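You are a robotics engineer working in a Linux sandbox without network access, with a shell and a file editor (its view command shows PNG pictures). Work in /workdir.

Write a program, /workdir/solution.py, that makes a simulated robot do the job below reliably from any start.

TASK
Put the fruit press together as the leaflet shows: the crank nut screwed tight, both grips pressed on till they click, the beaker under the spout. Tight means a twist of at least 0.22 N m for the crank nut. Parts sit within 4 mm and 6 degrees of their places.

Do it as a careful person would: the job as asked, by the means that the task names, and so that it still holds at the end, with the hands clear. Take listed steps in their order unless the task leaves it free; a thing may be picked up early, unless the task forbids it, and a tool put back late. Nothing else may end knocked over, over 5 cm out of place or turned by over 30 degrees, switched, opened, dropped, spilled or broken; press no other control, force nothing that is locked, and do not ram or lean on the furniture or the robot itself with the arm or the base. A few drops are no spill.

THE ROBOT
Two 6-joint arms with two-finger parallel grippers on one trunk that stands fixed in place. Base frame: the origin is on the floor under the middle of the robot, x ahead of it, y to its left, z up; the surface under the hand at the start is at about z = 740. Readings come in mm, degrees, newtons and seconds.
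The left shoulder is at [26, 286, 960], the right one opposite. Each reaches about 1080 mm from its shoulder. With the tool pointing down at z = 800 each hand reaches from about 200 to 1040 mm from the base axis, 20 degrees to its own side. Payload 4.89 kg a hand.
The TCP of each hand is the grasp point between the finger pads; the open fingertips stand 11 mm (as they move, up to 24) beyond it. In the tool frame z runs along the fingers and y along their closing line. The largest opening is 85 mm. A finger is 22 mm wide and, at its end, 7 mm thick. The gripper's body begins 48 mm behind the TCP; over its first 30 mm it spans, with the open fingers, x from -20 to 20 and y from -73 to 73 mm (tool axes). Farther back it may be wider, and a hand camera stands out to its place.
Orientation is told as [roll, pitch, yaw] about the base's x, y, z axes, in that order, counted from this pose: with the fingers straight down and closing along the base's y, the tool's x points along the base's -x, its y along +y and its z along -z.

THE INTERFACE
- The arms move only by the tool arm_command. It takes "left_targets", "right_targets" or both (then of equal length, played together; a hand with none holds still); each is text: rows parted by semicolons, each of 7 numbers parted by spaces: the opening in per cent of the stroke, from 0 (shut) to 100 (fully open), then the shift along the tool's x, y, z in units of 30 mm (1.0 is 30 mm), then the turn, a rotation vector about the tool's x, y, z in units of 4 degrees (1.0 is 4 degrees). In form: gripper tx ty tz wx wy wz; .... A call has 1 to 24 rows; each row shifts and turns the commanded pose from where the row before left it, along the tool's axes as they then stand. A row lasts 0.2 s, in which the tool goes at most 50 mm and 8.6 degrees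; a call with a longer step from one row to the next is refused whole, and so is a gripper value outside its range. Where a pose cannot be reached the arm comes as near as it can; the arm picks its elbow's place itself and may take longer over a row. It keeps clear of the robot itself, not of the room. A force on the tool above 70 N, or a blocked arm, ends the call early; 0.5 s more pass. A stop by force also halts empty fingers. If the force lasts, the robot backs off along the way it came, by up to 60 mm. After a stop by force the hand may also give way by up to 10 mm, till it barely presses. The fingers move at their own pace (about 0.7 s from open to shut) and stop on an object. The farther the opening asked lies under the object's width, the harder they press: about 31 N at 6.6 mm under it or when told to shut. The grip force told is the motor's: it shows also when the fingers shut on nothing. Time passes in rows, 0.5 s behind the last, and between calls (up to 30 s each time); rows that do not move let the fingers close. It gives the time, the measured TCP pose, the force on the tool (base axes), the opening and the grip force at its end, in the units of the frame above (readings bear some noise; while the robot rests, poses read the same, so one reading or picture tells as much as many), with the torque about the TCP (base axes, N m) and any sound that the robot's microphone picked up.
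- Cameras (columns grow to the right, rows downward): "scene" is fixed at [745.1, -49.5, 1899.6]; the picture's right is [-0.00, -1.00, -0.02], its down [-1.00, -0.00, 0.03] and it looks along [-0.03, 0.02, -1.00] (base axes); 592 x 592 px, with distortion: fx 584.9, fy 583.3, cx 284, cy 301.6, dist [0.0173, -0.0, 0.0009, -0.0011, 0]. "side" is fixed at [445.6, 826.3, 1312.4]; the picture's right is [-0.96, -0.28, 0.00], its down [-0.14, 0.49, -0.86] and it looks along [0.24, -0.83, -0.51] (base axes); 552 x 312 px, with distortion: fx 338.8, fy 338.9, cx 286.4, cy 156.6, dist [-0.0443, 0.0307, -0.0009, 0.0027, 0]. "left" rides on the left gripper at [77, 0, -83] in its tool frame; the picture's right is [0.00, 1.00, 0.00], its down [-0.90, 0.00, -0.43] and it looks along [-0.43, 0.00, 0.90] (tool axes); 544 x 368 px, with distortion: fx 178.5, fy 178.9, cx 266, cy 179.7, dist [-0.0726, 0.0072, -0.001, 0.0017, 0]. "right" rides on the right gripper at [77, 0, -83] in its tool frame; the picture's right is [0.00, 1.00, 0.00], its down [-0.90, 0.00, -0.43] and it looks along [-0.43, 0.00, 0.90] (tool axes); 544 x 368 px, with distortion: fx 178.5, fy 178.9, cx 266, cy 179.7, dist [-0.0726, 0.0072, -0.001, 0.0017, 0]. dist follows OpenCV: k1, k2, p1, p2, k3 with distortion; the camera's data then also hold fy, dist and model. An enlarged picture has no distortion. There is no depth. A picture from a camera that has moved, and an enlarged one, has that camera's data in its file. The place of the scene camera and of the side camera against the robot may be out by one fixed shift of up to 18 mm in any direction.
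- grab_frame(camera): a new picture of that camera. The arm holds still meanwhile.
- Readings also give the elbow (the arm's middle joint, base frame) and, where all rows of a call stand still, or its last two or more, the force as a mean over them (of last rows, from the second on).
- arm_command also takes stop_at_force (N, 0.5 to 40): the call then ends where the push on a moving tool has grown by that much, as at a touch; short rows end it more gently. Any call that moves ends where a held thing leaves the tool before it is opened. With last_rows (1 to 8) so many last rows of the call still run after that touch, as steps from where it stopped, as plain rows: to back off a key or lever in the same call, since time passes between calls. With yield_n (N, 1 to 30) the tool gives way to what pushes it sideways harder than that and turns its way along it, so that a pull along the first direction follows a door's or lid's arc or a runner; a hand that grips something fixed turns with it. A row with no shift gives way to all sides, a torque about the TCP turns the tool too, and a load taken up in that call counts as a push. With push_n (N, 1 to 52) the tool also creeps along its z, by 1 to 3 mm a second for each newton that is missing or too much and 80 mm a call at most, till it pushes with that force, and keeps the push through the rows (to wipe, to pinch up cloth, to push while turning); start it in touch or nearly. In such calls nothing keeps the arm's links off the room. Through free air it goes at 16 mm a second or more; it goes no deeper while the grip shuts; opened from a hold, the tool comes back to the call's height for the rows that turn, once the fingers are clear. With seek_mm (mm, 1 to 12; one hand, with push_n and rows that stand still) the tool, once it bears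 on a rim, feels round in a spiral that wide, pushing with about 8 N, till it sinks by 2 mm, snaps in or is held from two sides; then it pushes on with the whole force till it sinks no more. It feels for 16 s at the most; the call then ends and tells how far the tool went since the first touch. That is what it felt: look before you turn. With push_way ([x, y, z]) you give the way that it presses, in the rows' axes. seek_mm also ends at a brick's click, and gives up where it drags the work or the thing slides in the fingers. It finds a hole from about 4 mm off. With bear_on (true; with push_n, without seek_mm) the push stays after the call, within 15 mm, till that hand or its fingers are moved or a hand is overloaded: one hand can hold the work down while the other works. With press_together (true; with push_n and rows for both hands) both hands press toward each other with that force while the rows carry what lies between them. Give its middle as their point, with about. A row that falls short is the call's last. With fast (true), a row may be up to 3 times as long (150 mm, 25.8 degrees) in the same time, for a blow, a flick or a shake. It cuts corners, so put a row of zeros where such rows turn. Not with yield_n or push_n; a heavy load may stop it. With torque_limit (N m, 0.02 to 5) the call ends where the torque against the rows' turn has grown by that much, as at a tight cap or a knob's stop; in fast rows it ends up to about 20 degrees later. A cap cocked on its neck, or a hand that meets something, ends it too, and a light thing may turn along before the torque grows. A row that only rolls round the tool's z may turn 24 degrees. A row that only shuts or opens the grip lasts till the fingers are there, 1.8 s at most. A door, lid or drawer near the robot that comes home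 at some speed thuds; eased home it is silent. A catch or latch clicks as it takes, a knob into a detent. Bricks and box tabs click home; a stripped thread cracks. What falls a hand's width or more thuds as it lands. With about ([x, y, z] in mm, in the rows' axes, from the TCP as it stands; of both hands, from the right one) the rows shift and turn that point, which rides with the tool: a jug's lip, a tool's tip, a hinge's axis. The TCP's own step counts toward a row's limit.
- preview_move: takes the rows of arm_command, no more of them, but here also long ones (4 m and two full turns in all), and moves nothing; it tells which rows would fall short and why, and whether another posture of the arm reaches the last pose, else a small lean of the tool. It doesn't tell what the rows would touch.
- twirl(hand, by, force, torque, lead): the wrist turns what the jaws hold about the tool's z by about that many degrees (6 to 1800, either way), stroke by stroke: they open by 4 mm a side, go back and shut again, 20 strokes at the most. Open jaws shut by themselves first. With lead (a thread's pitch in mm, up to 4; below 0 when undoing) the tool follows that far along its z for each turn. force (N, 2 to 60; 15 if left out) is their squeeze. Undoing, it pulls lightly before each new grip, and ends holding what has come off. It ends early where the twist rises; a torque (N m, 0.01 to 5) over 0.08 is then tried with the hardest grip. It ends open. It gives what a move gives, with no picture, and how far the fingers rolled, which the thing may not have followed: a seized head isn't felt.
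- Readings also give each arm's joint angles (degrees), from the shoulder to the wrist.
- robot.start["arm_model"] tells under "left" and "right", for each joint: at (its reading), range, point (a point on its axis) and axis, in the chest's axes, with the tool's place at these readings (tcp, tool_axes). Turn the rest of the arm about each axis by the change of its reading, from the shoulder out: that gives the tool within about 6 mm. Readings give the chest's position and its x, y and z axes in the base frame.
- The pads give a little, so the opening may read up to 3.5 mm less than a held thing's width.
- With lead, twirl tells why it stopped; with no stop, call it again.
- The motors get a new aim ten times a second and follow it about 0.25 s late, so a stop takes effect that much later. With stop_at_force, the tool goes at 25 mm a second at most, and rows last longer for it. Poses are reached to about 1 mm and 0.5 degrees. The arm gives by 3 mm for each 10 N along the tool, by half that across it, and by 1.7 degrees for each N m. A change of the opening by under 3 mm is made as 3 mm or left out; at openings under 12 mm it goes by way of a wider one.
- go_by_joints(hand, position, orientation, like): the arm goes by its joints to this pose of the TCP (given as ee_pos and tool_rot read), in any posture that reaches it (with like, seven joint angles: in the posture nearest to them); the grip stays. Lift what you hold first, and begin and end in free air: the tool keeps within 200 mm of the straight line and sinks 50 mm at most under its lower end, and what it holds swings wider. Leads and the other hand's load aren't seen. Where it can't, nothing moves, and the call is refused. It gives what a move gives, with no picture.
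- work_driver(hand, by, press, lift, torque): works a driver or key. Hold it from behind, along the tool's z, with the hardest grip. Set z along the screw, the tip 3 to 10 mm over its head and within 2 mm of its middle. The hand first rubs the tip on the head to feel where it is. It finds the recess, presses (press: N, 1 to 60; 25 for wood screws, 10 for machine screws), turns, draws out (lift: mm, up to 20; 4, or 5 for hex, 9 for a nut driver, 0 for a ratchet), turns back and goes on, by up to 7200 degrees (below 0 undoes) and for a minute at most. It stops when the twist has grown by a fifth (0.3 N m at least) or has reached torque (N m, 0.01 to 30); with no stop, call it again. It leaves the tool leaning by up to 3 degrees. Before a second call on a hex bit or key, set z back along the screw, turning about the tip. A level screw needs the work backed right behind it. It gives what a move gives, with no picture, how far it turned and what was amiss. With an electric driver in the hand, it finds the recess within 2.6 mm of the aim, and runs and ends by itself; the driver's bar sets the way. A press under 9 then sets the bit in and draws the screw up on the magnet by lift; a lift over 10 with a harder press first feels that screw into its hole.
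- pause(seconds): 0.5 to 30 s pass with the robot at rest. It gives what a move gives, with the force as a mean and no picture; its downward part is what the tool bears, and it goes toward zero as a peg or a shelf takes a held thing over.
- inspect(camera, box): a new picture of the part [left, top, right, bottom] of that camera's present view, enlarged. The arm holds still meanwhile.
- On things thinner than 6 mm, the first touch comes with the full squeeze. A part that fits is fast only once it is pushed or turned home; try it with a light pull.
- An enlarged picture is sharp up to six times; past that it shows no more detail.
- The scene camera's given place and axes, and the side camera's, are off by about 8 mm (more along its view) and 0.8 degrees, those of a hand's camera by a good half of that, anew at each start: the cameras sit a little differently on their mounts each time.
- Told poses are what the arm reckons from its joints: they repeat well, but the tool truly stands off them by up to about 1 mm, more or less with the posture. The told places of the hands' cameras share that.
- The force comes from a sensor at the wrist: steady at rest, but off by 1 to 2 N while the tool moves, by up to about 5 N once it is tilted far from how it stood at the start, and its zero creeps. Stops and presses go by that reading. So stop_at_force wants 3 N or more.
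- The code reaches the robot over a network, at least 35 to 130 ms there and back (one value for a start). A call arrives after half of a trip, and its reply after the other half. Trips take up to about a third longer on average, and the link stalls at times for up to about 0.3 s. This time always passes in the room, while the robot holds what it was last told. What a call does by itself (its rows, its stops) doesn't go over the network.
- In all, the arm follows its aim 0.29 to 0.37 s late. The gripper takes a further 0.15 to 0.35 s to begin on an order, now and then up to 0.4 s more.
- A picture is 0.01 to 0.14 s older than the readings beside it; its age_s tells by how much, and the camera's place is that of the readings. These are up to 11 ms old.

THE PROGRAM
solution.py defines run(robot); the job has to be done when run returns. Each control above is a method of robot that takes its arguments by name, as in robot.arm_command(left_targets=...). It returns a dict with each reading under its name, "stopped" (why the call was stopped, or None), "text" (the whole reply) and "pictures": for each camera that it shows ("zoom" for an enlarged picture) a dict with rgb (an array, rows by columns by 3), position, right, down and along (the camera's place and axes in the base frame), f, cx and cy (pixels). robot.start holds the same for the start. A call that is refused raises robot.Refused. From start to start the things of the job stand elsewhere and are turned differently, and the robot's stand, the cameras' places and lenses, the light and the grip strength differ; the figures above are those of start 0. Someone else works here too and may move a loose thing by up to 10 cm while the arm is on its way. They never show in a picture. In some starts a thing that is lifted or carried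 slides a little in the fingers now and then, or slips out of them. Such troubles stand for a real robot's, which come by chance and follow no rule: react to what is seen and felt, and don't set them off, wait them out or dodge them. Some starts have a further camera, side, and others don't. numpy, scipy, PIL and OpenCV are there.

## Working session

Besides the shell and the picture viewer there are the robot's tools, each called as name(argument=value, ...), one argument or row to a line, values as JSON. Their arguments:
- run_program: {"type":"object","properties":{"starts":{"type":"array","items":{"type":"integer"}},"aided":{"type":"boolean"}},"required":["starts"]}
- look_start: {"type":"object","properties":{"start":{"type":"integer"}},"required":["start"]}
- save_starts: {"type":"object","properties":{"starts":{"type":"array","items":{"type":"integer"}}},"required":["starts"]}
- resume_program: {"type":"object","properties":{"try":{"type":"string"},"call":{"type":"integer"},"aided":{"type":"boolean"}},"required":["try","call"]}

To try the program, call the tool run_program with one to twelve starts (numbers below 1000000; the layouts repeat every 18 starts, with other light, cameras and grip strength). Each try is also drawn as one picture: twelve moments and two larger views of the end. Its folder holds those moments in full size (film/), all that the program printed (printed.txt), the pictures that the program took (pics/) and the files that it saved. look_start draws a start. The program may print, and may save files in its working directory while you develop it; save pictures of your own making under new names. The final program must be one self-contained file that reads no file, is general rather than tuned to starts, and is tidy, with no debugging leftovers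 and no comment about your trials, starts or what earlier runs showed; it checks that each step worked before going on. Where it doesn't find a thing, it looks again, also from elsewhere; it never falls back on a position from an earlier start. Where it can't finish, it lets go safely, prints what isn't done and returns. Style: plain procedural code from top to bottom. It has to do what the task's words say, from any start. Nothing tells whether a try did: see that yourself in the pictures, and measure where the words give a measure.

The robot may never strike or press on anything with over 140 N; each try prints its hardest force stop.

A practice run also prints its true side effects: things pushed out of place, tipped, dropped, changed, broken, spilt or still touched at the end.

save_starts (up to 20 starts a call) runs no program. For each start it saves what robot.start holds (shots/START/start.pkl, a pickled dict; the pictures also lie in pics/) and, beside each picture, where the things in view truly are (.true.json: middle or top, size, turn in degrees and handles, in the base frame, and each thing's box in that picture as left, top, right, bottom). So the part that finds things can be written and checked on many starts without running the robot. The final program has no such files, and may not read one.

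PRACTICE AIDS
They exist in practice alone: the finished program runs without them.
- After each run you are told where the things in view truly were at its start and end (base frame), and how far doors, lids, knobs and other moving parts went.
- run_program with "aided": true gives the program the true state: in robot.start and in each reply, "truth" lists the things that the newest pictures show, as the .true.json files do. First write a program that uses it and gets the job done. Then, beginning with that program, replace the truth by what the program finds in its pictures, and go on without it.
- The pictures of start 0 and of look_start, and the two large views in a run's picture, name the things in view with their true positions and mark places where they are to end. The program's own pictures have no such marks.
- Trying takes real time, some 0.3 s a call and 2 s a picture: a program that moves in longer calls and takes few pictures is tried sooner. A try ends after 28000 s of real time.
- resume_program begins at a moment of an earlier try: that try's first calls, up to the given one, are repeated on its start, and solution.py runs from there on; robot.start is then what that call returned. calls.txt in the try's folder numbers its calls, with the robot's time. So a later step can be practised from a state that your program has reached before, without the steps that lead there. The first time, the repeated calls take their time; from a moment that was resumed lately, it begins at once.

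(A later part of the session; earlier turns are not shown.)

View /workdir/tmp/a.png

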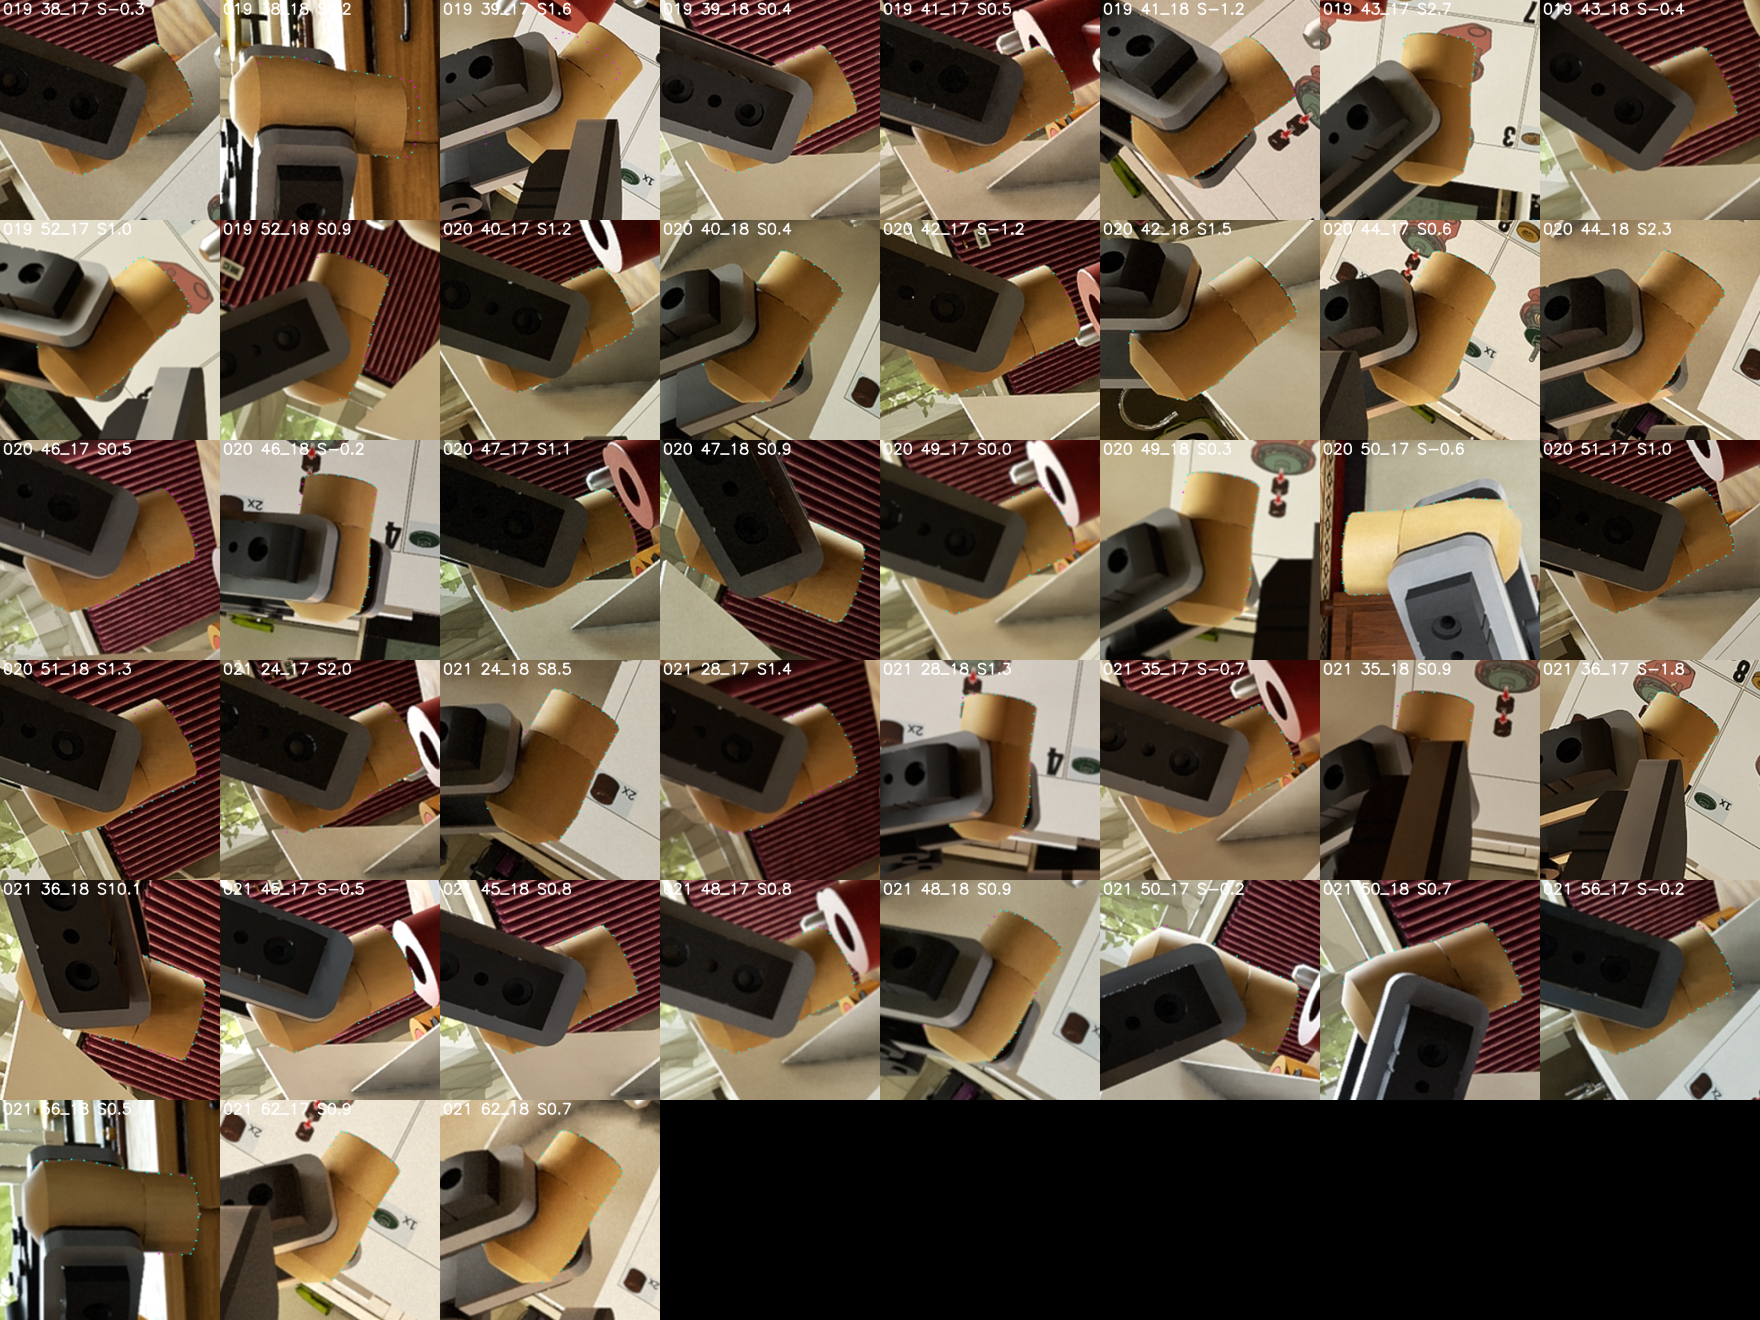

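```bash
cd /workdir && for s in 24 36; do grep -B7 -A7 "out of reach" runs/021_start$s/log.txt | grep -v TRUTH | cut -c1-150; echo; done; for s in 24 28; do awk '/STEP 19/,0' runs/021_start$s/log.txt | cut -c1-150; done; grep -B6 -A6 "close on the hoop" runs/021_start48/log.txt | cut -c1-150;  grep -B3 -A5 "grip is gone" runs/021_start62/log.txt | cut -c1-150
```

```text
735#395   set True 1.6 [-0.1, 0.1, 1.1]
738#399   anchor left [ 0.1  0.1  0.5 -0.3] 0.49 336
738#401   anchor right [-0.1 -0.1  0.5 -0. ] 0.46 328
738#401   sight stave [71. 71.] [ 1.5  0.2  0.1  1.   0.1 -0.8]
738#401 STEP 10 cpu 105
758#407 update [804.5 214.5 755.8] 95 3 1 st59
758#407 pick stave left [804.1 214.5 756.8] size 31 45 cost 8.3 tilt 20 False
758#407 SETBACK a pose is out of reach
783#415 update [567.2 173.9 754.5] 95 3 1 st76
783#415 pick stave left [566.3 173.9 753.2] size 31 40 cost 10.8 tilt 34 False
792#418   last look 0.73 0.4 56
796#420   shut 31.3 33.1 [-0.4, 0.0, 0.2]
806#425   held left stave [73. 72. 58. 50. 42.] [-1.7  0.9  1.7 -0.1  1.6  0.3] 2.0
812#428   taken 10.0 [-1.0, -2.5, 1.5] [0.25, 0.23, -0.32]
834#436   anchor left [ 0.3  0.1  0.3 -0.1] 0.52 373
--
1022#536   set True 0.2 [0.0, -0.4, 0.0]
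1025#540   anchor left [ 0.   0.1  0.  -0.2] 0.5 339
1025#542   anchor right [-0.8 -0.   0.1 -0.1] 0.39 340
1025#542   sight stave [67. 68.] [-0.1  0.6 -1.2 -0.3  0.2 -0.2]
1025#542 STEP 13 cpu 149
1046#550 update [804.1 214.5 756.8] 95 3 1 st51
1046#550 pick stave left [804.  214.4 756.8] size 31 45 cost 15.8 tilt 20 False
1046#550 SETBACK a pose is out of reach
1062#556 update [804.  214.4 756.8] 95 3 1 st66
1062#556 pick stave left [804.1 214.1 756. ] size 31 45 cost 24.9 tilt 6 False
1070#559   last look 0.7 0.3 56
1075#561   shut 31.3 32.8 [-0.1, 0.4, -1.1]
1090#567   held left stave [60. 60. 54. 50. 45.] [ 1.3 -0.  -0.7 -0.   0.3 -0.1] 1.6
1096#570   taken 10.0 [-0.7, -1.1, -0.4] [0.17, 0.11, -0.21]
1111#577   anchor left [ 0.1  0.6 -0.4 -0.2] 0.5 318

532#304   set True 0.3 [0.5, 1.0, 1.6]
535#308   anchor left [-0.7  0.2  0.2 -0.1] 0.48 329
535#310   anchor right [-0.   0.3  0.2  0.3] 0.56 340
535#310   sight stave [61. 61.] [ 0.5 -0.5 -0.1 -1.6 -0.  -1.3]
535#310 STEP 7 cpu 68
555#316 update [735.1 132.5 757.3] 95 3 2 st76 st76
555#316 pick stave left [793.4  98.4 767.3] size 10 24 cost 6.3 tilt 20 False
555#316 SETBACK a pose is out of reach
574#322 update [735.4 132.7 757.6] 95 3 2 st80 st72
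574#322 pick stave left [735.4 132.7 757.3] size 31 45 cost 7.2 tilt 3 False
586#325   last look 0.76 0.5 66
591#327   shut 31.3 30.2 [0.0, 0.3, 0.5]
606#333   held left stave [68. 63. 53. 55. 53.] [-0.1 -0.2  1.1 -0.  -0.6  0.2] 1.1
613#336   taken 10.0 [-1.4, -0.4, 1.9] [-0.09, 0.13, -0.36]
631#344   anchor left [-0.5  0.4  0.3 -0.3] 0.57 329
--
1030#546   set True 0.7 [-1.2, -0.9, 1.1]
1034#550   anchor left [-0.7  0.5  0.7  0.1] 0.54 349
1034#552   anchor right [ 0.1 -0.2  0.2 -0.1] 0.48 353
1034#552   sight stave [75. 75.] [-0.6  0.1 -0.1 -0.8 -0.8  0.5]
1034#552 STEP 12 cpu 141
1054#560 update [792.9  98.5 766.8] 95 3 1 st76
1054#560 pick stave left [793.5  98.5 768. ] size 10 24 cost 13.6 tilt 20 False
1054#560 SETBACK a pose is out of reach
1064#566 update [793.5  98.5 768. ] 95 3 1 st76
1064#566 pick stave left [793.2  97.8 768.9] size 10 24 cost 22.3 tilt 0 False
1070#569   last look 0.69 0.8 42
1074#571   shut 10.0 30.8 [-0.6, 1.0, 0.8]
1090#577   held left stave [62. 62. 70. 69. 46.] [ 0.9  0.9  0.9 -0.   0.4  0.1] 1.5
1096#580   taken 10.0 [-1.2, -1.1, 2.8] [-0.07, -0.23, -0.09]
1104#586   anchor left [-0.5 -0.3  0.4 -0.3] 0.5 356

1623#784 STEP 19 cpu 185
1634#790 update [872.4 285.6 773.9] 95 3 1 be60
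1634#790 pick beaker left [872.5 285.5 773.3] size 45 59 cost 3.1 tilt 20 True
1644#793   last look 0.67 0.5 101
1649#795   shut 44.3 32.5 [-0.4, 0.1, -0.2]
1662#800   anchor left [-1.6  0.5 -0.4 -0.3] 0.35 209
1662#802   anchor right [-1.5 -0.8 -0.4  0.2] 0.45 226
1662#802   held left beaker [63. 61. 40. 34. 21.] [ 0.7 -0.7 -0.7 -0.7  0.8  0.3] 1.4
1671#807   feel left 10.7 [-0.3, 0.0, -0.7] [ -3.6  -0.4 -10.1   0.2  -0.1  -0.1]
1671#807   set True 4.7 [-0.3, 0.0, -0.7]
1673#808   bore {} 4.7 [-1.5 -0.5 -4.5  0.1 -0.2 -0.1]
1673#809     reply arm_command ['the left tool went since the first touch: [3.0, -5.5, -1.4]'] ['stopped', 'text', 'the left tool went since the first
1690#809   bore {'seek_mm': 3.5} 3.2 [-5.5 -4.6 -1.3 -0.7 -0.7  1.2]
1690#809 SETBACK the beaker does not find its place
1697#815   anchor left [-1.2  0.5 -0.1 -0.5] 0.36 208
1697#817   anchor right [-0.7 -1.3 -0.1  0.4] 0.5 229
1697#817   held left beaker [35. 56. 28. 47. 26.] [ 1.2  0.2 -1.8  0.1  9.4 -0.1] 5.1
1702#821   anchor left [ 1.1  0.8  0.6 -0.5] 0.33 227
1702#823   anchor right [-0.3 -0.1 -0.1  0.3] 0.48 312
1702#823   held left beaker [62. 62. 54. 47. 32.] [-0.1  0.4 -0.1  0.1  0.6 -0.1] 0.5
1712#828   feel left 8.0 [0.7, 0.1, -0.7] [-3.9 -0.1 -6.9 -0.2 -0.2  0.2]
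1712#828   set True 2.0 [0.7, 0.1, -0.7]
1715#832   anchor left [-0.8  0.5 -0.1 -0.3] 0.41 218
1715#834   anchor right [-0.2 -0.1 -0.   0.2] 0.4 312
1715#834   sight beaker [59. 63.] [-0.5 -0.1  1.   0.3  0.2  0.3]
1725#836 END cpu 191
1661#879 STEP 19 cpu 171
1678#886 update [635.3 257.7 773.4] 95 3 1 be57
1678#886 pick beaker left [635.3 258.  772.7] size 45 59 cost 3.2 tilt 20 True
1684#889   last look 0.68 0.2 104
1688#891   shut 44.8 25.8 [-0.9, -0.2, 3.0]
1702#896   anchor left [-1.6  0.6 -0.7  0.1] 0.33 215
1702#898   anchor right [ 0.1  0.7  1.3 -0.1] 0.47 254
1702#898   held left beaker [57. 61. 47. 30. 19.] [ 0.1  0.7 -1.2  0.  -1.7 -0. ] 1.4
1707#901   feel left 48.0 [-0.1, 0.3, -0.4] [ 41.1 -20.8 -13.4   0.2  -0.1  -0.1]
1707#901   set True 6.3 [-0.1, 0.3, -0.4]
1709#902   bore {} 4.3 [ 38.9 -20.7 -17.4   0.1  -0.4  -0.2]
1709#903     reply arm_command ['the left tool went since the first touch: [-5.6, -4.6, -7.3]', 'stopped in row 5 (left hand): it sank and bears again
1718#903   bore {'seek_mm': 3.5} -3.0 [ 43.8 -27.5 -11.4   0.1  -0.   -0. ]
1718#903 SETBACK the beaker does not find its place
1723#909   anchor left [-2.7  0.8 -0.6 -0.3] 0.37 209
1723#911   anchor right [ 0.  -0.9  0.2 -0.1] 0.54 225
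1723#911   held left beaker [63. 58. 56. 20. 17.] [ 0.6 -0.9  0.8  0.7  1.4 -0.3] 1.6
1732#916   feel left 9.8 [-0.7, -0.3, 0.2] [-3.4  0.1 -9.3 -0.2 -0.1  0.1]
1732#916   set True 3.8 [-0.7, -0.3, 0.2]
1734#917   bore {} 1.5 [-0.2 -0.2 -1.6  0.3  0.4 -0.2]
1737#921   anchor left [-2.   0.5 -0.5 -0.2] 0.45 221
1737#923   anchor right [-0.3 -1.5 -0.2 -0.2] 0.53 225
1737#923   sight beaker [56. 56.] [-0.1  0.5  0.2  0.6 -0.   2.9]
1748#926 END cpu 176
1106#587   sight stave [77. 77.] [-1.  -0.1 -0.2 -0.7 -0.5 -1. ]
1106#587 STEP 14 cpu 152
1115#593 update [575.1 359.9 760.6] 95 3 1 ho76
1115#593 pick hoop left [574.7 360.2 760.6] size 14 28 cost 2.0 tilt 0 True
1120#596   last look 0.79 0.8 137
1125#598   shut 0.0 21.5 [0.3, -0.8, -0.7]
1126#599 SETBACK the fingers did not close on the hoop
1139#606 update [574.7 360.1 760.7] 95 3 1 ho74
1139#606 pick hoop left [527.1 313.1 760.5] size 14 28 cost 2.2 tilt 1 True
1144#609   last look 0.81 0.4 138
1149#611   shut 13.9 27.0 [0.7, 0.8, -1.0]
1166#617   anchor left [ 0.  -0.4  0.4  0.2] 0.45 233
1166#619   anchor right [-0.1  0.9  1.2 -0. ] 0.49 220
1383#664   sight crank [33. 64.] [ 0.3 -0.4  1.4  0.2  0.7 54.5]
1383#664 STEP 17 cpu 147
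1393#670 update [ 580.3 -205.3  771.4] 95 3 2 gr68
1393#670 SETBACK the grip is gone from its place
1403#678 update [ 580.3 -205.3  771.4] 160 4 1 gr56 gr45
1410#684 update [ 580.  -205.9  773.8] 95 3 2 gr76 gr48
1410#684 pick grip right [ 580.1 -205.3  771.5] size 23 37 cost 4.1 tilt 44 True
1418#687   last look 0.44 1.2 22
1422#689   shut 21.6 37.1 [-2.5, 0.0, 2.0]
```

```bash
cd /workdir && ls src dev && wc -l src/*.py && cat src/75_track.py src/80_hands.py
```

```text
dev:
base0.py
build.py
collect.py
ed.py
gh.py
handview.py
head.py
kin.py
m1.py
m2.py
m3.py
mont.py
off.py
stats.py
t1.py
t2.py
t3.py
t4.py
t5.py
t6.py
t_cal.py
t_edge.py
t_ik.py
truthlog.py

src:
10_math.py
20_arm.py
30_motion.py
40_camera.py
45_calibrate.py
50_edges.py
55_fit.py
60_shapes.py
65_search.py
70_grasps.py
75_track.py
80_hands.py
85_job.py
   110 src/10_math.py
   106 src/20_arm.py
   180 src/30_motion.py
    95 src/40_camera.py
    79 src/45_calibrate.py
    74 src/50_edges.py
   161 src/55_fit.py
    67 src/60_shapes.py
   254 src/65_search.py
   290 src/70_grasps.py
   185 src/75_track.py
   253 src/80_hands.py
   249 src/85_job.py
  2103 total


# ---------------------------------------------------------------- keeping track of things

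def middle_of(part):
    return apply(part.pose, SHAPES[part.kind].middle)


def nearer_hand(point):
    return "left" if point[1] > state.press[1, 3] else "right"


def spot_press(camera):
    """Rough middle of the press, from one wide picture."""
    middle = np.array([620.0, 50.0, TABLE_TOP + 40])
    views = look(camera, middle, -Z, 560, 400) if camera in HANDS else [snap(camera, middle, 600)]
    poses = spread_over(level_grid((300, -400), (1000, 500), 4, TABLE_TOP + 12), [turn(Z, 180)])
    return best_of(PRESS, best_of(PRESS, poses, views, 80, 1500), views, 500, 1)[0, :3, 3].astype(float)


def calibration_views(hand, centre):
    """Views of the press and the leaflet with the hand turned many ways."""
    side, views = 1 if hand == "left" else -1, []
    for lean, azimuth, reach, rolls in ((38, 0, 300, (0, 30, -30)), (35, -70, 420, (70, 40)), (30, 60, 330, (-60, -30)),
                                        (10, 0, 330, (-100, -70, -40)), (15, 0, 360, (100, 70, 40))):
        views += look(hand, centre + [70, 40, 60], downward(lean, side * azimuth), reach, 140, rolls=side * np.array(rolls))
    return views


def bench_views(hand, centre, start):
    """Views of the hand's half of the bench."""
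    side = 1 if hand == "left" else -1
    tiles = ((20, 130), (20, 410), (-180, 410), (-180, 130))
    return [view for x, y in tiles for view in look_around(hand, centre + [x, side * y, 30], 370, 150, start=start)]


def overhead_views(centre):
    return [snap("scene", centre + [x, y, 10], 190) for x in (-160, 20) for y in (-420, -140, 140, 420)]


def furnish():
    """Set up the standing obstacles: the press, its board, the leaflet and what lies behind that."""
    leaflet = box(state.board @ shift(177, 100, 0) @ turn(Y, 30) @ shift(40, 0, 170), [40, 260, 175])
    behind = box(state.board @ shift(440, 0, 200), [100, 700, 260])
    state.furniture = moved(PRESS.solids, state.press) + moved(BOARD.solids, state.board) + [leaflet, behind]


def survey(camera):
    """Find how the cameras sit, and where the press and the parts are; one camera gives the first rough idea."""
    for hand in HANDS:
        park(hand)
    centre, views = spot_press(camera), []
    state.furniture = [box(shift(centre - 50 * X), [220, 640, 115]), tube(shift(centre), 100, 0, 220), box(shift(centre + 330 * X), [170, 640, 290])]
    for hand in HANDS:
        views += calibration_views(hand, centre) + bench_views(hand, centre, 0)
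        park(hand)
    views += overhead_views(centre)
    doubt = calibrate(views)
    score = find_bench(views, centre)
    log("bench", camera, centre, doubt, score, len(views), state.press[:3, 3], heading(state.press[:3, 0]))  #D
    if score < 0.35 or doubt > 2.5:
        raise Setback("the press is not to be seen well")
    furnish()
    update(views, state.board[:3, 3], 700)


def fresh_side():
    """An azimuth that earlier looks have not come from."""
    return state.random.uniform(0, 360)


def update(views, centre, radius, least_support=PLAIN_SUPPORT):
    """Renew the list of loose parts within a radius of a centre, and take in any missing ones that show there."""
    inside = [part for part in state.loose if np.linalg.norm((middle_of(part) - centre)[:2]) < radius]
    outside = [part for part in state.loose if part.score >= PLAIN_SUPPORT and not any(part is other for other in inside)]
    elsewhere = outside + state.fitted + [held for held in state.held.values() if held]
    wanted = {kind: count - sum(part.kind == kind for part in elsewhere) for kind, count in COUNTS.items()}
    wanted = {kind: count for kind, count in wanted.items() if count > 0}
    found = find_parts(views, wanted, outside + state.fitted, inside, centre, radius + 25, least_support)
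    for part in found:
        part.setbacks = max([old.setbacks for old in inside if old.kind == part.kind and np.linalg.norm(middle_of(old) - middle_of(part)) < 20], default=0)
    state.loose = outside + found
    log("update", centre, radius, len(views), len(inside), brief(found))  #D


def look_for_lost():
    """Look round the spots where parts went missing."""
    for kind in list(state.lost_at):
        spot = np.r_[state.lost_at.pop(kind)[:2], state.press[2, 3] + 20]
        state.missed.add(kind)
        update(look_around(nearer_hand(spot), spot, 370, 180, count=4, start=fresh_side()), spot, 160)


def search_bench():
    """Look all over the bench from new sides, also for parts that show only faintly."""
    centre, views = state.press[:3, 3], []
    for hand in HANDS:
        views += bench_views(hand, centre, fresh_side())
        park(hand)
    update(views + overhead_views(centre), state.board[:3, 3], 700, FAINT_SUPPORT)


def follow_press(hand):
    """Find the press and its board again, in case they have been shifted."""
    park(OTHER[hand])
    views = look_around(hand, apply(state.press, [20, 0, 60]), 400, 200, count=4, start=fresh_side())
    seen = find_press(views, state.press[:3, 3], heading(state.press[:3, 0]))
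    log("follow press", untwist(inv(state.press) @ seen), support(PRESS, seen, views, solids_of(state.fitted)))  #D
    if support(PRESS, seen, views, solids_of(state.fitted)) > 0.35:
        for part in state.fitted:
            part.pose = seen @ inv(state.press) @ part.pose
        boards = [refine(BOARD, T @ state.board, views, stiffness=UPRIGHT) for T in (HOME, seen @ inv(state.press))]
        state.press, state.board = seen, max(boards, key=lambda T: support(BOARD, T, views))
        furnish()


def anchored(camera, point, radius):
    """An enlarged picture whose place is set against the press, as that shows from the same spot. Returns a list of it, or none."""
    views = []
    try:
        views.append(snap(camera, point, radius))
        views[0].astray = False
        wide = study(snap(camera, apply(state.press, [20, 0, 60]), 125))
    except Setback:
        return views
    solids = solids_of(state.fitted)
    if len(visible(PRESS, state.press, wide, solids)) > 90:
        seen = refine(PRESS, state.press, [wide], solids, reaches=(2.5, 2, 1.5, 1, 1, 0.7), stiffness=(3, 3, 3, 1e7, 1e7, 40))
        offset, angle = apart(state.press, seen)
        views[0].astray = offset > 3.5 or angle > 2 or support(PRESS, seen, [wide], solids, least=0) < 0.28
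        log("  anchor", camera, untwist(inv(state.press) @ seen)[[0, 1, 2, 5]], round(support(PRESS, seen, [wide], solids, least=0), 2), len(visible(PRESS, state.press, wide, solids)))  #D
        if not views[0].astray:
            views[0].told = state.press @ inv(seen) @ views[0].told
    return [seat(views[0])]


def take_post(watcher, point, across, swerve, other):
    """Bring the empty hand to where its camera sees a point from the side, as nearly along a direction as may be, clear of the other balls."""
    natural = -50 if watcher == "left" else 50
    options = [(azimuth, tilt) for azimuth in natural + np.arange(-60, 61, 15) for tilt in (60, 42)]
    options.sort(key=lambda o: abs(o[0] - natural - swerve) / 100 + (60 - o[1]) / 50 - abs(apply(turn(Z, o[0] - swerve), X) @ across))
    for (azimuth, tilt), reach in itertools.product(options, (250, 320)):
        T = viewpoint(watcher, point, downward(tilt, azimuth), reach, rolls=range(-180, 180, 45), margin=25.0, other=other)
        if T is not None:
            return travel(watcher, T)


def measure_held(hand, views):
    """Find from the views how the held part sits in the fingers. Returns whether they bear out what was believed."""
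    held = state.held[hand]
    shape, tool, solids = SHAPES[held.kind], state.aim[hand], solids_of(state.fitted)
    pad, stiffness = shift(0, 0, finger_tip(held.size) - 10), (0.5,) * 5 + (0.02 if held.kind == "crank" else 1e8,)
    turns = np.array([pad @ turn(Y, angle) @ inv(pad) for angle in np.arange(-30, 30.1, 1.5)])
    slides = spread_over(level_grid((-12, -12), (13, 19), 1.5, 0)[:, [0, 2, 1]], turns)
    poses = best_of(shape, best_of(shape, tool @ slides @ held.pose, views, 24, 600), views, 120, 600)
    poses = [tool @ held.pose] + list(poses[distinct(shape, poses, 4, 5)])
    if held.kind == "crank":
        poses += [poses[0] @ turn(Z, spin) for spin in (-15, -8, 8, 15)]
    poses = [refine(shape, T, views, solids, reaches=(3, 2, 1.5, 1, 1, 0.7), stiffness=stiffness) for T in poses]
    jumps = np.array([np.linalg.norm(apply(T, shape.skin) - apply(tool @ held.pose, shape.skin), axis=1).mean() for T in poses])
    scores = np.array([support(shape, T, views, solids, least=60) for T in poses])
    best = np.argmax(scores - 0.012 * np.minimum(jumps, 10))
    log("  held", hand, held.kind, np.round(100 * scores), untwist(inv(pad) @ inv(tool) @ poses[best] @ inv(held.pose) @ pad), round(jumps[best], 1))  #D
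    show("held", views, [(shape, poses[best])], solids)  #D
    if scores[best] > 0.3:
        held.pose = inv(tool) @ poses[best]
    return scores[best] > 0.3 and jumps[best] < 3.5


def sight_part(kind, place, views):
    """How a part shows on or over its place on the press: its pose, and whether it is there at all and whether it is home."""
    shape, solids = SHAPES[kind], moved(PRESS.solids, state.press) + solids_of(state.fitted)
    spins = [turn(Z, yaw) for yaw in range(0, 180 if kind == "crank" else 1, 3)]
    leans = [turn(Z, yaw) @ turn(X, lean) @ turn(Z, -yaw) for yaw in range(0, 360, 30) for lean in (3, 6)] if kind == "hoop" else []
    poses = best_of(shape, np.array([shift(0, 0, rise) @ place @ T for rise in np.arange(-4, 21, 1.0) for T in spins + leans]), views, 200, 1)
    poses = [refine(shape, T, views, solids, stiffness=(2,) * 6) for T in (place, poses[0])]
    scores = [support(shape, T, views, solids, least=100) for T in poses]
    seen = poses[int(scores[1] > scores[0] + 0.04)]
    error = apply(inv(place) @ seen, shape.middle) - shape.middle
    aside, lean = np.hypot(error[0], error[1]), min(slope(seen[:3, 2]), slope(-seen[:3, 2]))
    rise = seen[2, 3] - place[2, 3]
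    log("  sight", kind, np.round(100 * np.array(scores)), untwist(inv(place) @ seen))  #D
    show("sight", views, [(shape, seen)], solids)  #D
    there = max(scores) > 0.38 and aside < 6 and lean < 12
    return Record(kind=kind, pose=seen, there=there, home=there and np.hypot(aside, rise) < 3.2 and lean < 4.5)


# ---------------------------------------------------------------- picking and placing

def feel(hand, T, force=5.0, step=20.0):
    """Move the tool toward a pose till it touches. Returns how far short it ended."""
    stopped = glide(hand, T, step=step, stop_at_force=force)
    short = apart(state.aim[hand], T)[0] if stopped else 0.0
    if stopped: log("  feel", hand, round(short, 1), state.reading[hand + "_force"], untwist(inv(T) @ measured(hand)))  #D
    return short


def bear_down(hand, force, **options):
    """Press straight down with a force, from where the tool touches."""
    down = -state.aim[hand][2, :3] * [0.5, 0.5, 1.0]
    play(hand, [state.aim[hand]] * 5, push_n=force, push_way=[float(v) for v in unit(down)], **options)


def holds_well(hand):
    return -5 < width(hand) - state.held[hand].size < 4


def check_hold(hand):
    if not holds_well(hand):
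        raise Setback(f"the {state.held[hand].kind} is not in the fingers as it should be")


def let_go(hand, back=60.0):
    """Open the fingers and draw the hand back."""
    held, state.held[hand] = state.held[hand], None
    set_jaws(hand, (held.size if held else width(hand)) + RELEASE)
    start, state.way_out[hand] = state.aim[hand], None
    play(hand, [start @ shift(0, 0, -d) for d in (5, 15, 30)] + line(start @ shift(0, 0, -30), start @ shift(0, 0, -back)))


def still_there(hand, part, views):
    """A last look from the hand on its way in; the part's pose gains from it."""
    shape, solids = SHAPES[part.kind], obstacles(part)
    view = snap(hand, middle_of(part), np.linalg.norm(shape.half) + 15)
    seen = refine(shape, part.pose, [view], solids, reaches=(2.5, 2, 1.5, 1), stiffness=(30,) * 6)
    aside = np.linalg.norm(np.cross(apply(seen, shape.middle) - middle_of(part), unit(middle_of(part) - view.eye)))
    score = support(shape, seen, [view], solids, least=0)
    log("  last look", round(score, 2), round(aside, 1), len(visible(shape, seen, view, solids)))  #D
    show("last", [view], [(shape, seen)], solids)  #D
    if score < 0.25 / part.setbacks or aside > 2.5:
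        return False
    part.pose = refine(shape, part.pose, views + [view], solids, reaches=(1.5, 1, 0.7))
    return True


def shove(part, wanted):
    """Push a boxed-in stave along the ground with the shut fingertips, to where there is room round it."""
    solids, plans, hand = raised_obstacles(part), shove_plans(part, wanted)[:12], nearer_hand(part.pose[:3, 3])
    top = apply(part.pose, SHAPES["stave"].skin)[:, 2].max()
    leans = [HOME] + [turn(axis, angle) for angle in (20, 40) for axis in (Y, -Y, X, -X)]
    for plan, height, lean, roll in itertools.product(plans, (3, 6, 9), leans, (90, -90, 0, 180)):
        tip = lean @ turn(Z, roll) @ POINTING_DOWN @ shift(0, 0, -finger_tip(0))
        balls = placed_balls(tip, finger_balls(0))
        lowest = (balls[:, 2] - balls[:, 3]).min()
        low = balls[balls[:, 2] - lowest + height < top + 2 - plan.face[0, 2, 3]]
        start, end = plan.face @ shift(-(low[:, 0] + low[:, 3]).max(), -low[:, 1].mean(), height - lowest) @ tip
        above = [shift(0, 0, STANDOFF) @ T for T in (start, end)]
        if plan.face[0, 2, 3] + height < part.pose[2, 3] + 2 and all(arm_is_clear(hand, T, solids) for T in [start, end] + above):
            if clearances(np.array(line(above[0], start, 15) + line(start, end, 6)), gripper_balls(0), solids).min() > 1.5:
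                break
    else:
        return
    log("shove", hand, start[:3, 3], end[:3, 3] - start[:3, 3], start[:3, 2], roll, height)  #D
    state.opening[hand] = 0.0
    travel(hand, above[0], start, end, above[1])
    state.way_out[hand] = above[0]
    if feel(hand, start, 4) > 3:
        raise Setback("the fingers met something beside the stave")
    stroke = end[:3, 3] - start[:3, 3]
    short = feel(hand, shift(stroke) @ state.aim[hand], 6)
    back = shift(-3 * unit(stroke)) @ state.aim[hand]
    state.way_out[hand] = None
    play(hand, [back] + line(back, shift(0, 0, STANDOFF) @ back))
    part.pose, part.setbacks = shift(-short * unit(stroke)) @ plan.pose, 0


def plan_pickup(step):
    """Choose a part for a step and have a close look at it. Returns the way to grasp it, and the views."""
    def candidates(least):
        return [part for part in state.loose if part.kind == step.kind and part.score >= least]

    look_for_lost()
    if not candidates(PLAIN_SUPPORT):
        state.missed.add(step.kind)
        search_bench()
    least = PLAIN_SUPPORT if candidates(PLAIN_SUPPORT) else FAINT_SUPPORT
    if not candidates(least):
        raise Setback(f"no {step.kind} is to be seen")
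    way = choose(step, candidates(least))
    spot = middle_of(way.part if way else max(candidates(least), key=urgency))
    views = look_around(way.hand if way else nearer_hand(spot), spot, 265, 105, start=fresh_side())
    update(views, spot, 95, least)
    close = [part for part in candidates(least) if np.linalg.norm(middle_of(part) - spot) < 70]
    if not close:
        state.lost_at[step.kind] = spot
        raise Setback(f"the {step.kind} is gone from its place")
    way = choose(step, close)
    if way is None:
        for part in close:
            part.setbacks += 1
        if choose(step, candidates(least)) is None:
            step.impasses += 1
            if step.kind == "stave":
                shove(max(close, key=urgency), 30 * ((step.impasses - 1) % 4))
        raise Setback(f"the {step.kind} cannot be grasped")
    return way, views


def pick(step):
    """Pick up a part for a step. Returns the hand that holds it."""
    way, views = plan_pickup(step)
    hand, part = way.hand, way.part
    log("pick", step.kind, hand, middle_of(part), "size", way.grasp.size, way.opening, "cost", round(way.cost, 1), "tilt", round(slope(-way.tool[:3, 2])), way.direct)  #D
    part.setbacks += 1
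    step.tried.append(way.tool)
    hold = inv(part.pose) @ way.tool
    state.opening[hand] = way.opening
    travel(hand, way.tool @ shift(0, 0, -STANDOFF), way.tool, shift(0, 0, 125) @ way.tool)
    state.way_out[hand] = state.aim[hand]
    if feel(hand, way.tool @ shift(0, 0, -45), 4) > 0 or not still_there(hand, part, views):
        raise Setback(f"the {step.kind} has moved")
    short = feel(hand, part.pose @ hold, 4)
    if short > 4:
        raise Setback("the fingers met something on their way in")
    set_jaws(hand, 0)
    log("  shut", width(hand), state.reading[hand + "_grasp_force"], state.reading[hand + "_force"])  #D
    if not -5 < width(hand) - way.grasp.size < 3:
        set_jaws(hand, way.opening)
        raise Setback(f"the fingers did not close on the {step.kind}")
    state.loose = [other for other in state.loose if other is not part]
    rest = shift(-part.pose[:3, 3]) @ part.pose
    state.held[hand] = Record(kind=part.kind, pose=shift(0, 0, short) @ inv(hold), size=way.grasp.size, direct=way.direct, rest=rest, setbacks=0)
    on_press = np.linalg.norm(apply(inv(state.press), middle_of(part))[:2]) < 60
    height = max(125, on_press * (SPINDLE_TOP + 15 - apply(inv(state.press) @ part.pose, SHAPES[part.kind].skin)[:, 2].min()))
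    state.way_out[hand] = shift(0, 0, height) @ state.aim[hand]
    if play(hand, [shift(0, 0, height * (k / 12) ** 1.7) @ state.aim[hand] for k in range(1, 13)]):
        raise Setback(f"the {step.kind} is caught")
    state.way_out[hand] = None
    check_hold(hand)
    return hand


def put_down(hand):
    """Set the held part down on a free spot of the board that is easy to reach."""
    held, solids, tool = state.held[hand], raised_obstacles(), state.aim[hand]
    shape = SHAPES[held.kind]
    spots = apply(state.board, level_grid((-120, -360), (121, 361), 20, 0))
    free = np.minimum(distance(solids, spots + 8 * Z), distance(solids, spots + 60 * Z)) - np.linalg.norm(shape.half)
    cramped = np.maximum(380 - np.hypot(spots[:, 0] - ARM_FOOT[0], np.abs(spots[:, 1]) + ARM_FOOT[1]), 0)
    spots = spots[np.argsort(np.linalg.norm(spots - tool[:3, 3], axis=1) / 20 + cramped / 5 - np.minimum(free, 35))[:40]]
    for spot, spin in itertools.product(spots, ALL_ROUND[::2]):
        T = shift(spot - apply(held.rest, shape.skin)[:, 2].min() * Z) @ spin @ held.rest @ inv(held.pose)
        above = shift(0, 0, 125) @ T
        if clearances(T[None], gripper_balls(held.size + RELEASE, (0, 50)), solids)[0][0] > 3 and arm_is_clear(hand, T, solids) and arm_is_clear(hand, above, solids):
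            break
    else:
        raise Setback(f"there is no room to put the {held.kind} down")
    log("put down", hand, held.kind, spot)  #D
    travel(hand, above, T)
    state.way_out[hand] = above
    feel(hand, shift(0, 0, -20) @ T, 4)
    state.loose.append(Record(kind=held.kind, pose=state.aim[hand] @ held.pose, setbacks=1, score=1.0))
    let_go(hand, STANDOFF)


def hand_over(giver, step):
    """Pass the held stave to the other hand, which takes it by its end. Returns that hand."""
    taker, held = OTHER[giver], state.held[giver]
    plan = meeting(giver, held.pose, held.size, takings(taker, step))
    if plan is None:
        raise Setback("the hands cannot meet")
    T, G = plan
    state.opening[taker] = 30.0
    travel(giver, T)
    check_hold(giver)
    travel(taker, T @ held.pose @ G @ shift(0, 0, -55))
    for back in (40, 48, 34):
        believed = measure_held(giver, [snap(hand, (state.aim[giver] @ held.pose)[:3, 3], 65) for hand in HANDS])
        goal = state.aim[giver] @ held.pose @ G
        state.way_out[taker] = goal @ shift(0, 0, -55)
        if feel(taker, goal @ shift(0, 0, -back), 4) > 0:
            raise Setback("the hands did not meet")
        if believed:
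            break
    short = feel(taker, goal, 4)
    if short > 6:
        raise Setback("the hands did not meet")
    set_jaws(taker, 0)
    log("  taken", width(taker), state.reading[taker + "_force"], state.reading[taker + "_wrist_torque"])  #D
    if not 5 < width(taker) < 13:
        set_jaws(taker, 30)
        raise Setback("the other hand did not get hold of the stave")
    upright = HOME if G[2, 2] < 0 else turn(X, 180)
    state.held[taker] = Record(kind="stave", pose=shift(0, 0, short) @ inv(G), size=10, direct=True, rest=upright, setbacks=0)
    state.way_out[taker] = None
    let_go(giver)
    check_hold(taker)
    return taker


def line_up(hand, step):
    """Hold the part over its place and look at it till it is clear how it sits in the fingers. Returns the way in."""
    held, watcher, shape, sightings = state.held[hand], OTHER[hand], SHAPES[step.kind], []
    for swerve in (0, 30, -30, 15):
        ways = deliveries(hand, held.pose, held.size, step)
        if not ways:
            raise Setback(f"the {held.kind} cannot be set in as it is held")
        tools = list(ways[0].poses @ inv(held.pose))
        tools += [shift(0, 0, -step.beyond) @ tools[-1], tools[-1] @ shift(0, 0, -60)]
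        travel(hand, *tools)
        check_hold(hand)
        middle = apply(ways[0].poses[0], shape.middle)
        take_post(watcher, (middle + apply(state.press, [0, 0, 70])) / 2, state.aim[hand][:3, 1], swerve + 20 * held.setbacks, swept(hand, tools))
        views = [view for camera in HANDS for view in anchored(camera, middle, np.linalg.norm(shape.half) + 25)]
        if any(view.astray for view in views) and not step.press_followed:
            step.press_followed = True
            follow_press(watcher)
            continue
        sightings += [(view, inv(state.aim[hand]) @ view.told) for view in views]
        for view, from_tool in sightings:
            view.told = state.aim[hand] @ from_tool
        if measure_held(hand, [seat(view) for view, _ in sightings]):
            return ways[0]
    raise Setback(f"the {held.kind} is not to be seen well in the fingers")


def set_in(hand, step):
    """Bring the held part down till it bears on its place. Returns that place, as turned for it."""
    def short():
        return state.aim[hand][2, 3] - tools[-1][2, 3]

    way, held = line_up(hand, step), state.held[hand]
    tools = way.poses @ inv(held.pose)
    glide(hand, tools[0], step=5.0)
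    state.way_out[hand] = tools[0]
    free_load = state.reading[hand + "_force"][2]
    blocked = any(feel(hand, T, step.force) > 0 for T in [*tools[1:-1], shift(0, 0, step.rim + 4) @ tools[-1]])
    bears = blocked or feel(hand, shift(0, 0, -step.beyond) @ tools[-1], step.force, 3.5) > 0 or state.reading[hand + "_force"][2] > free_load + 2.5
    log("  set", bears, round(short(), 1), state.reading[hand + "_force"])  #D
    for options in ({}, {"seek_mm": 3.5}):
        check_hold(hand)
        if step.slack < short() < step.rim + 8:
            bear_down(hand, step.force + 5, **options)
            log("  bore", options, round(short(), 1), untwist(inv(tools[-1]) @ state.aim[hand]))  #D
    aside = np.linalg.norm((state.aim[hand] - tools[-1])[:2, 3])
    if not bears or short() > step.slack or short() < -step.beyond - 3 or aside > 6.5:
        raise Setback(f"the {held.kind} does not find its place")
    return way.place
```

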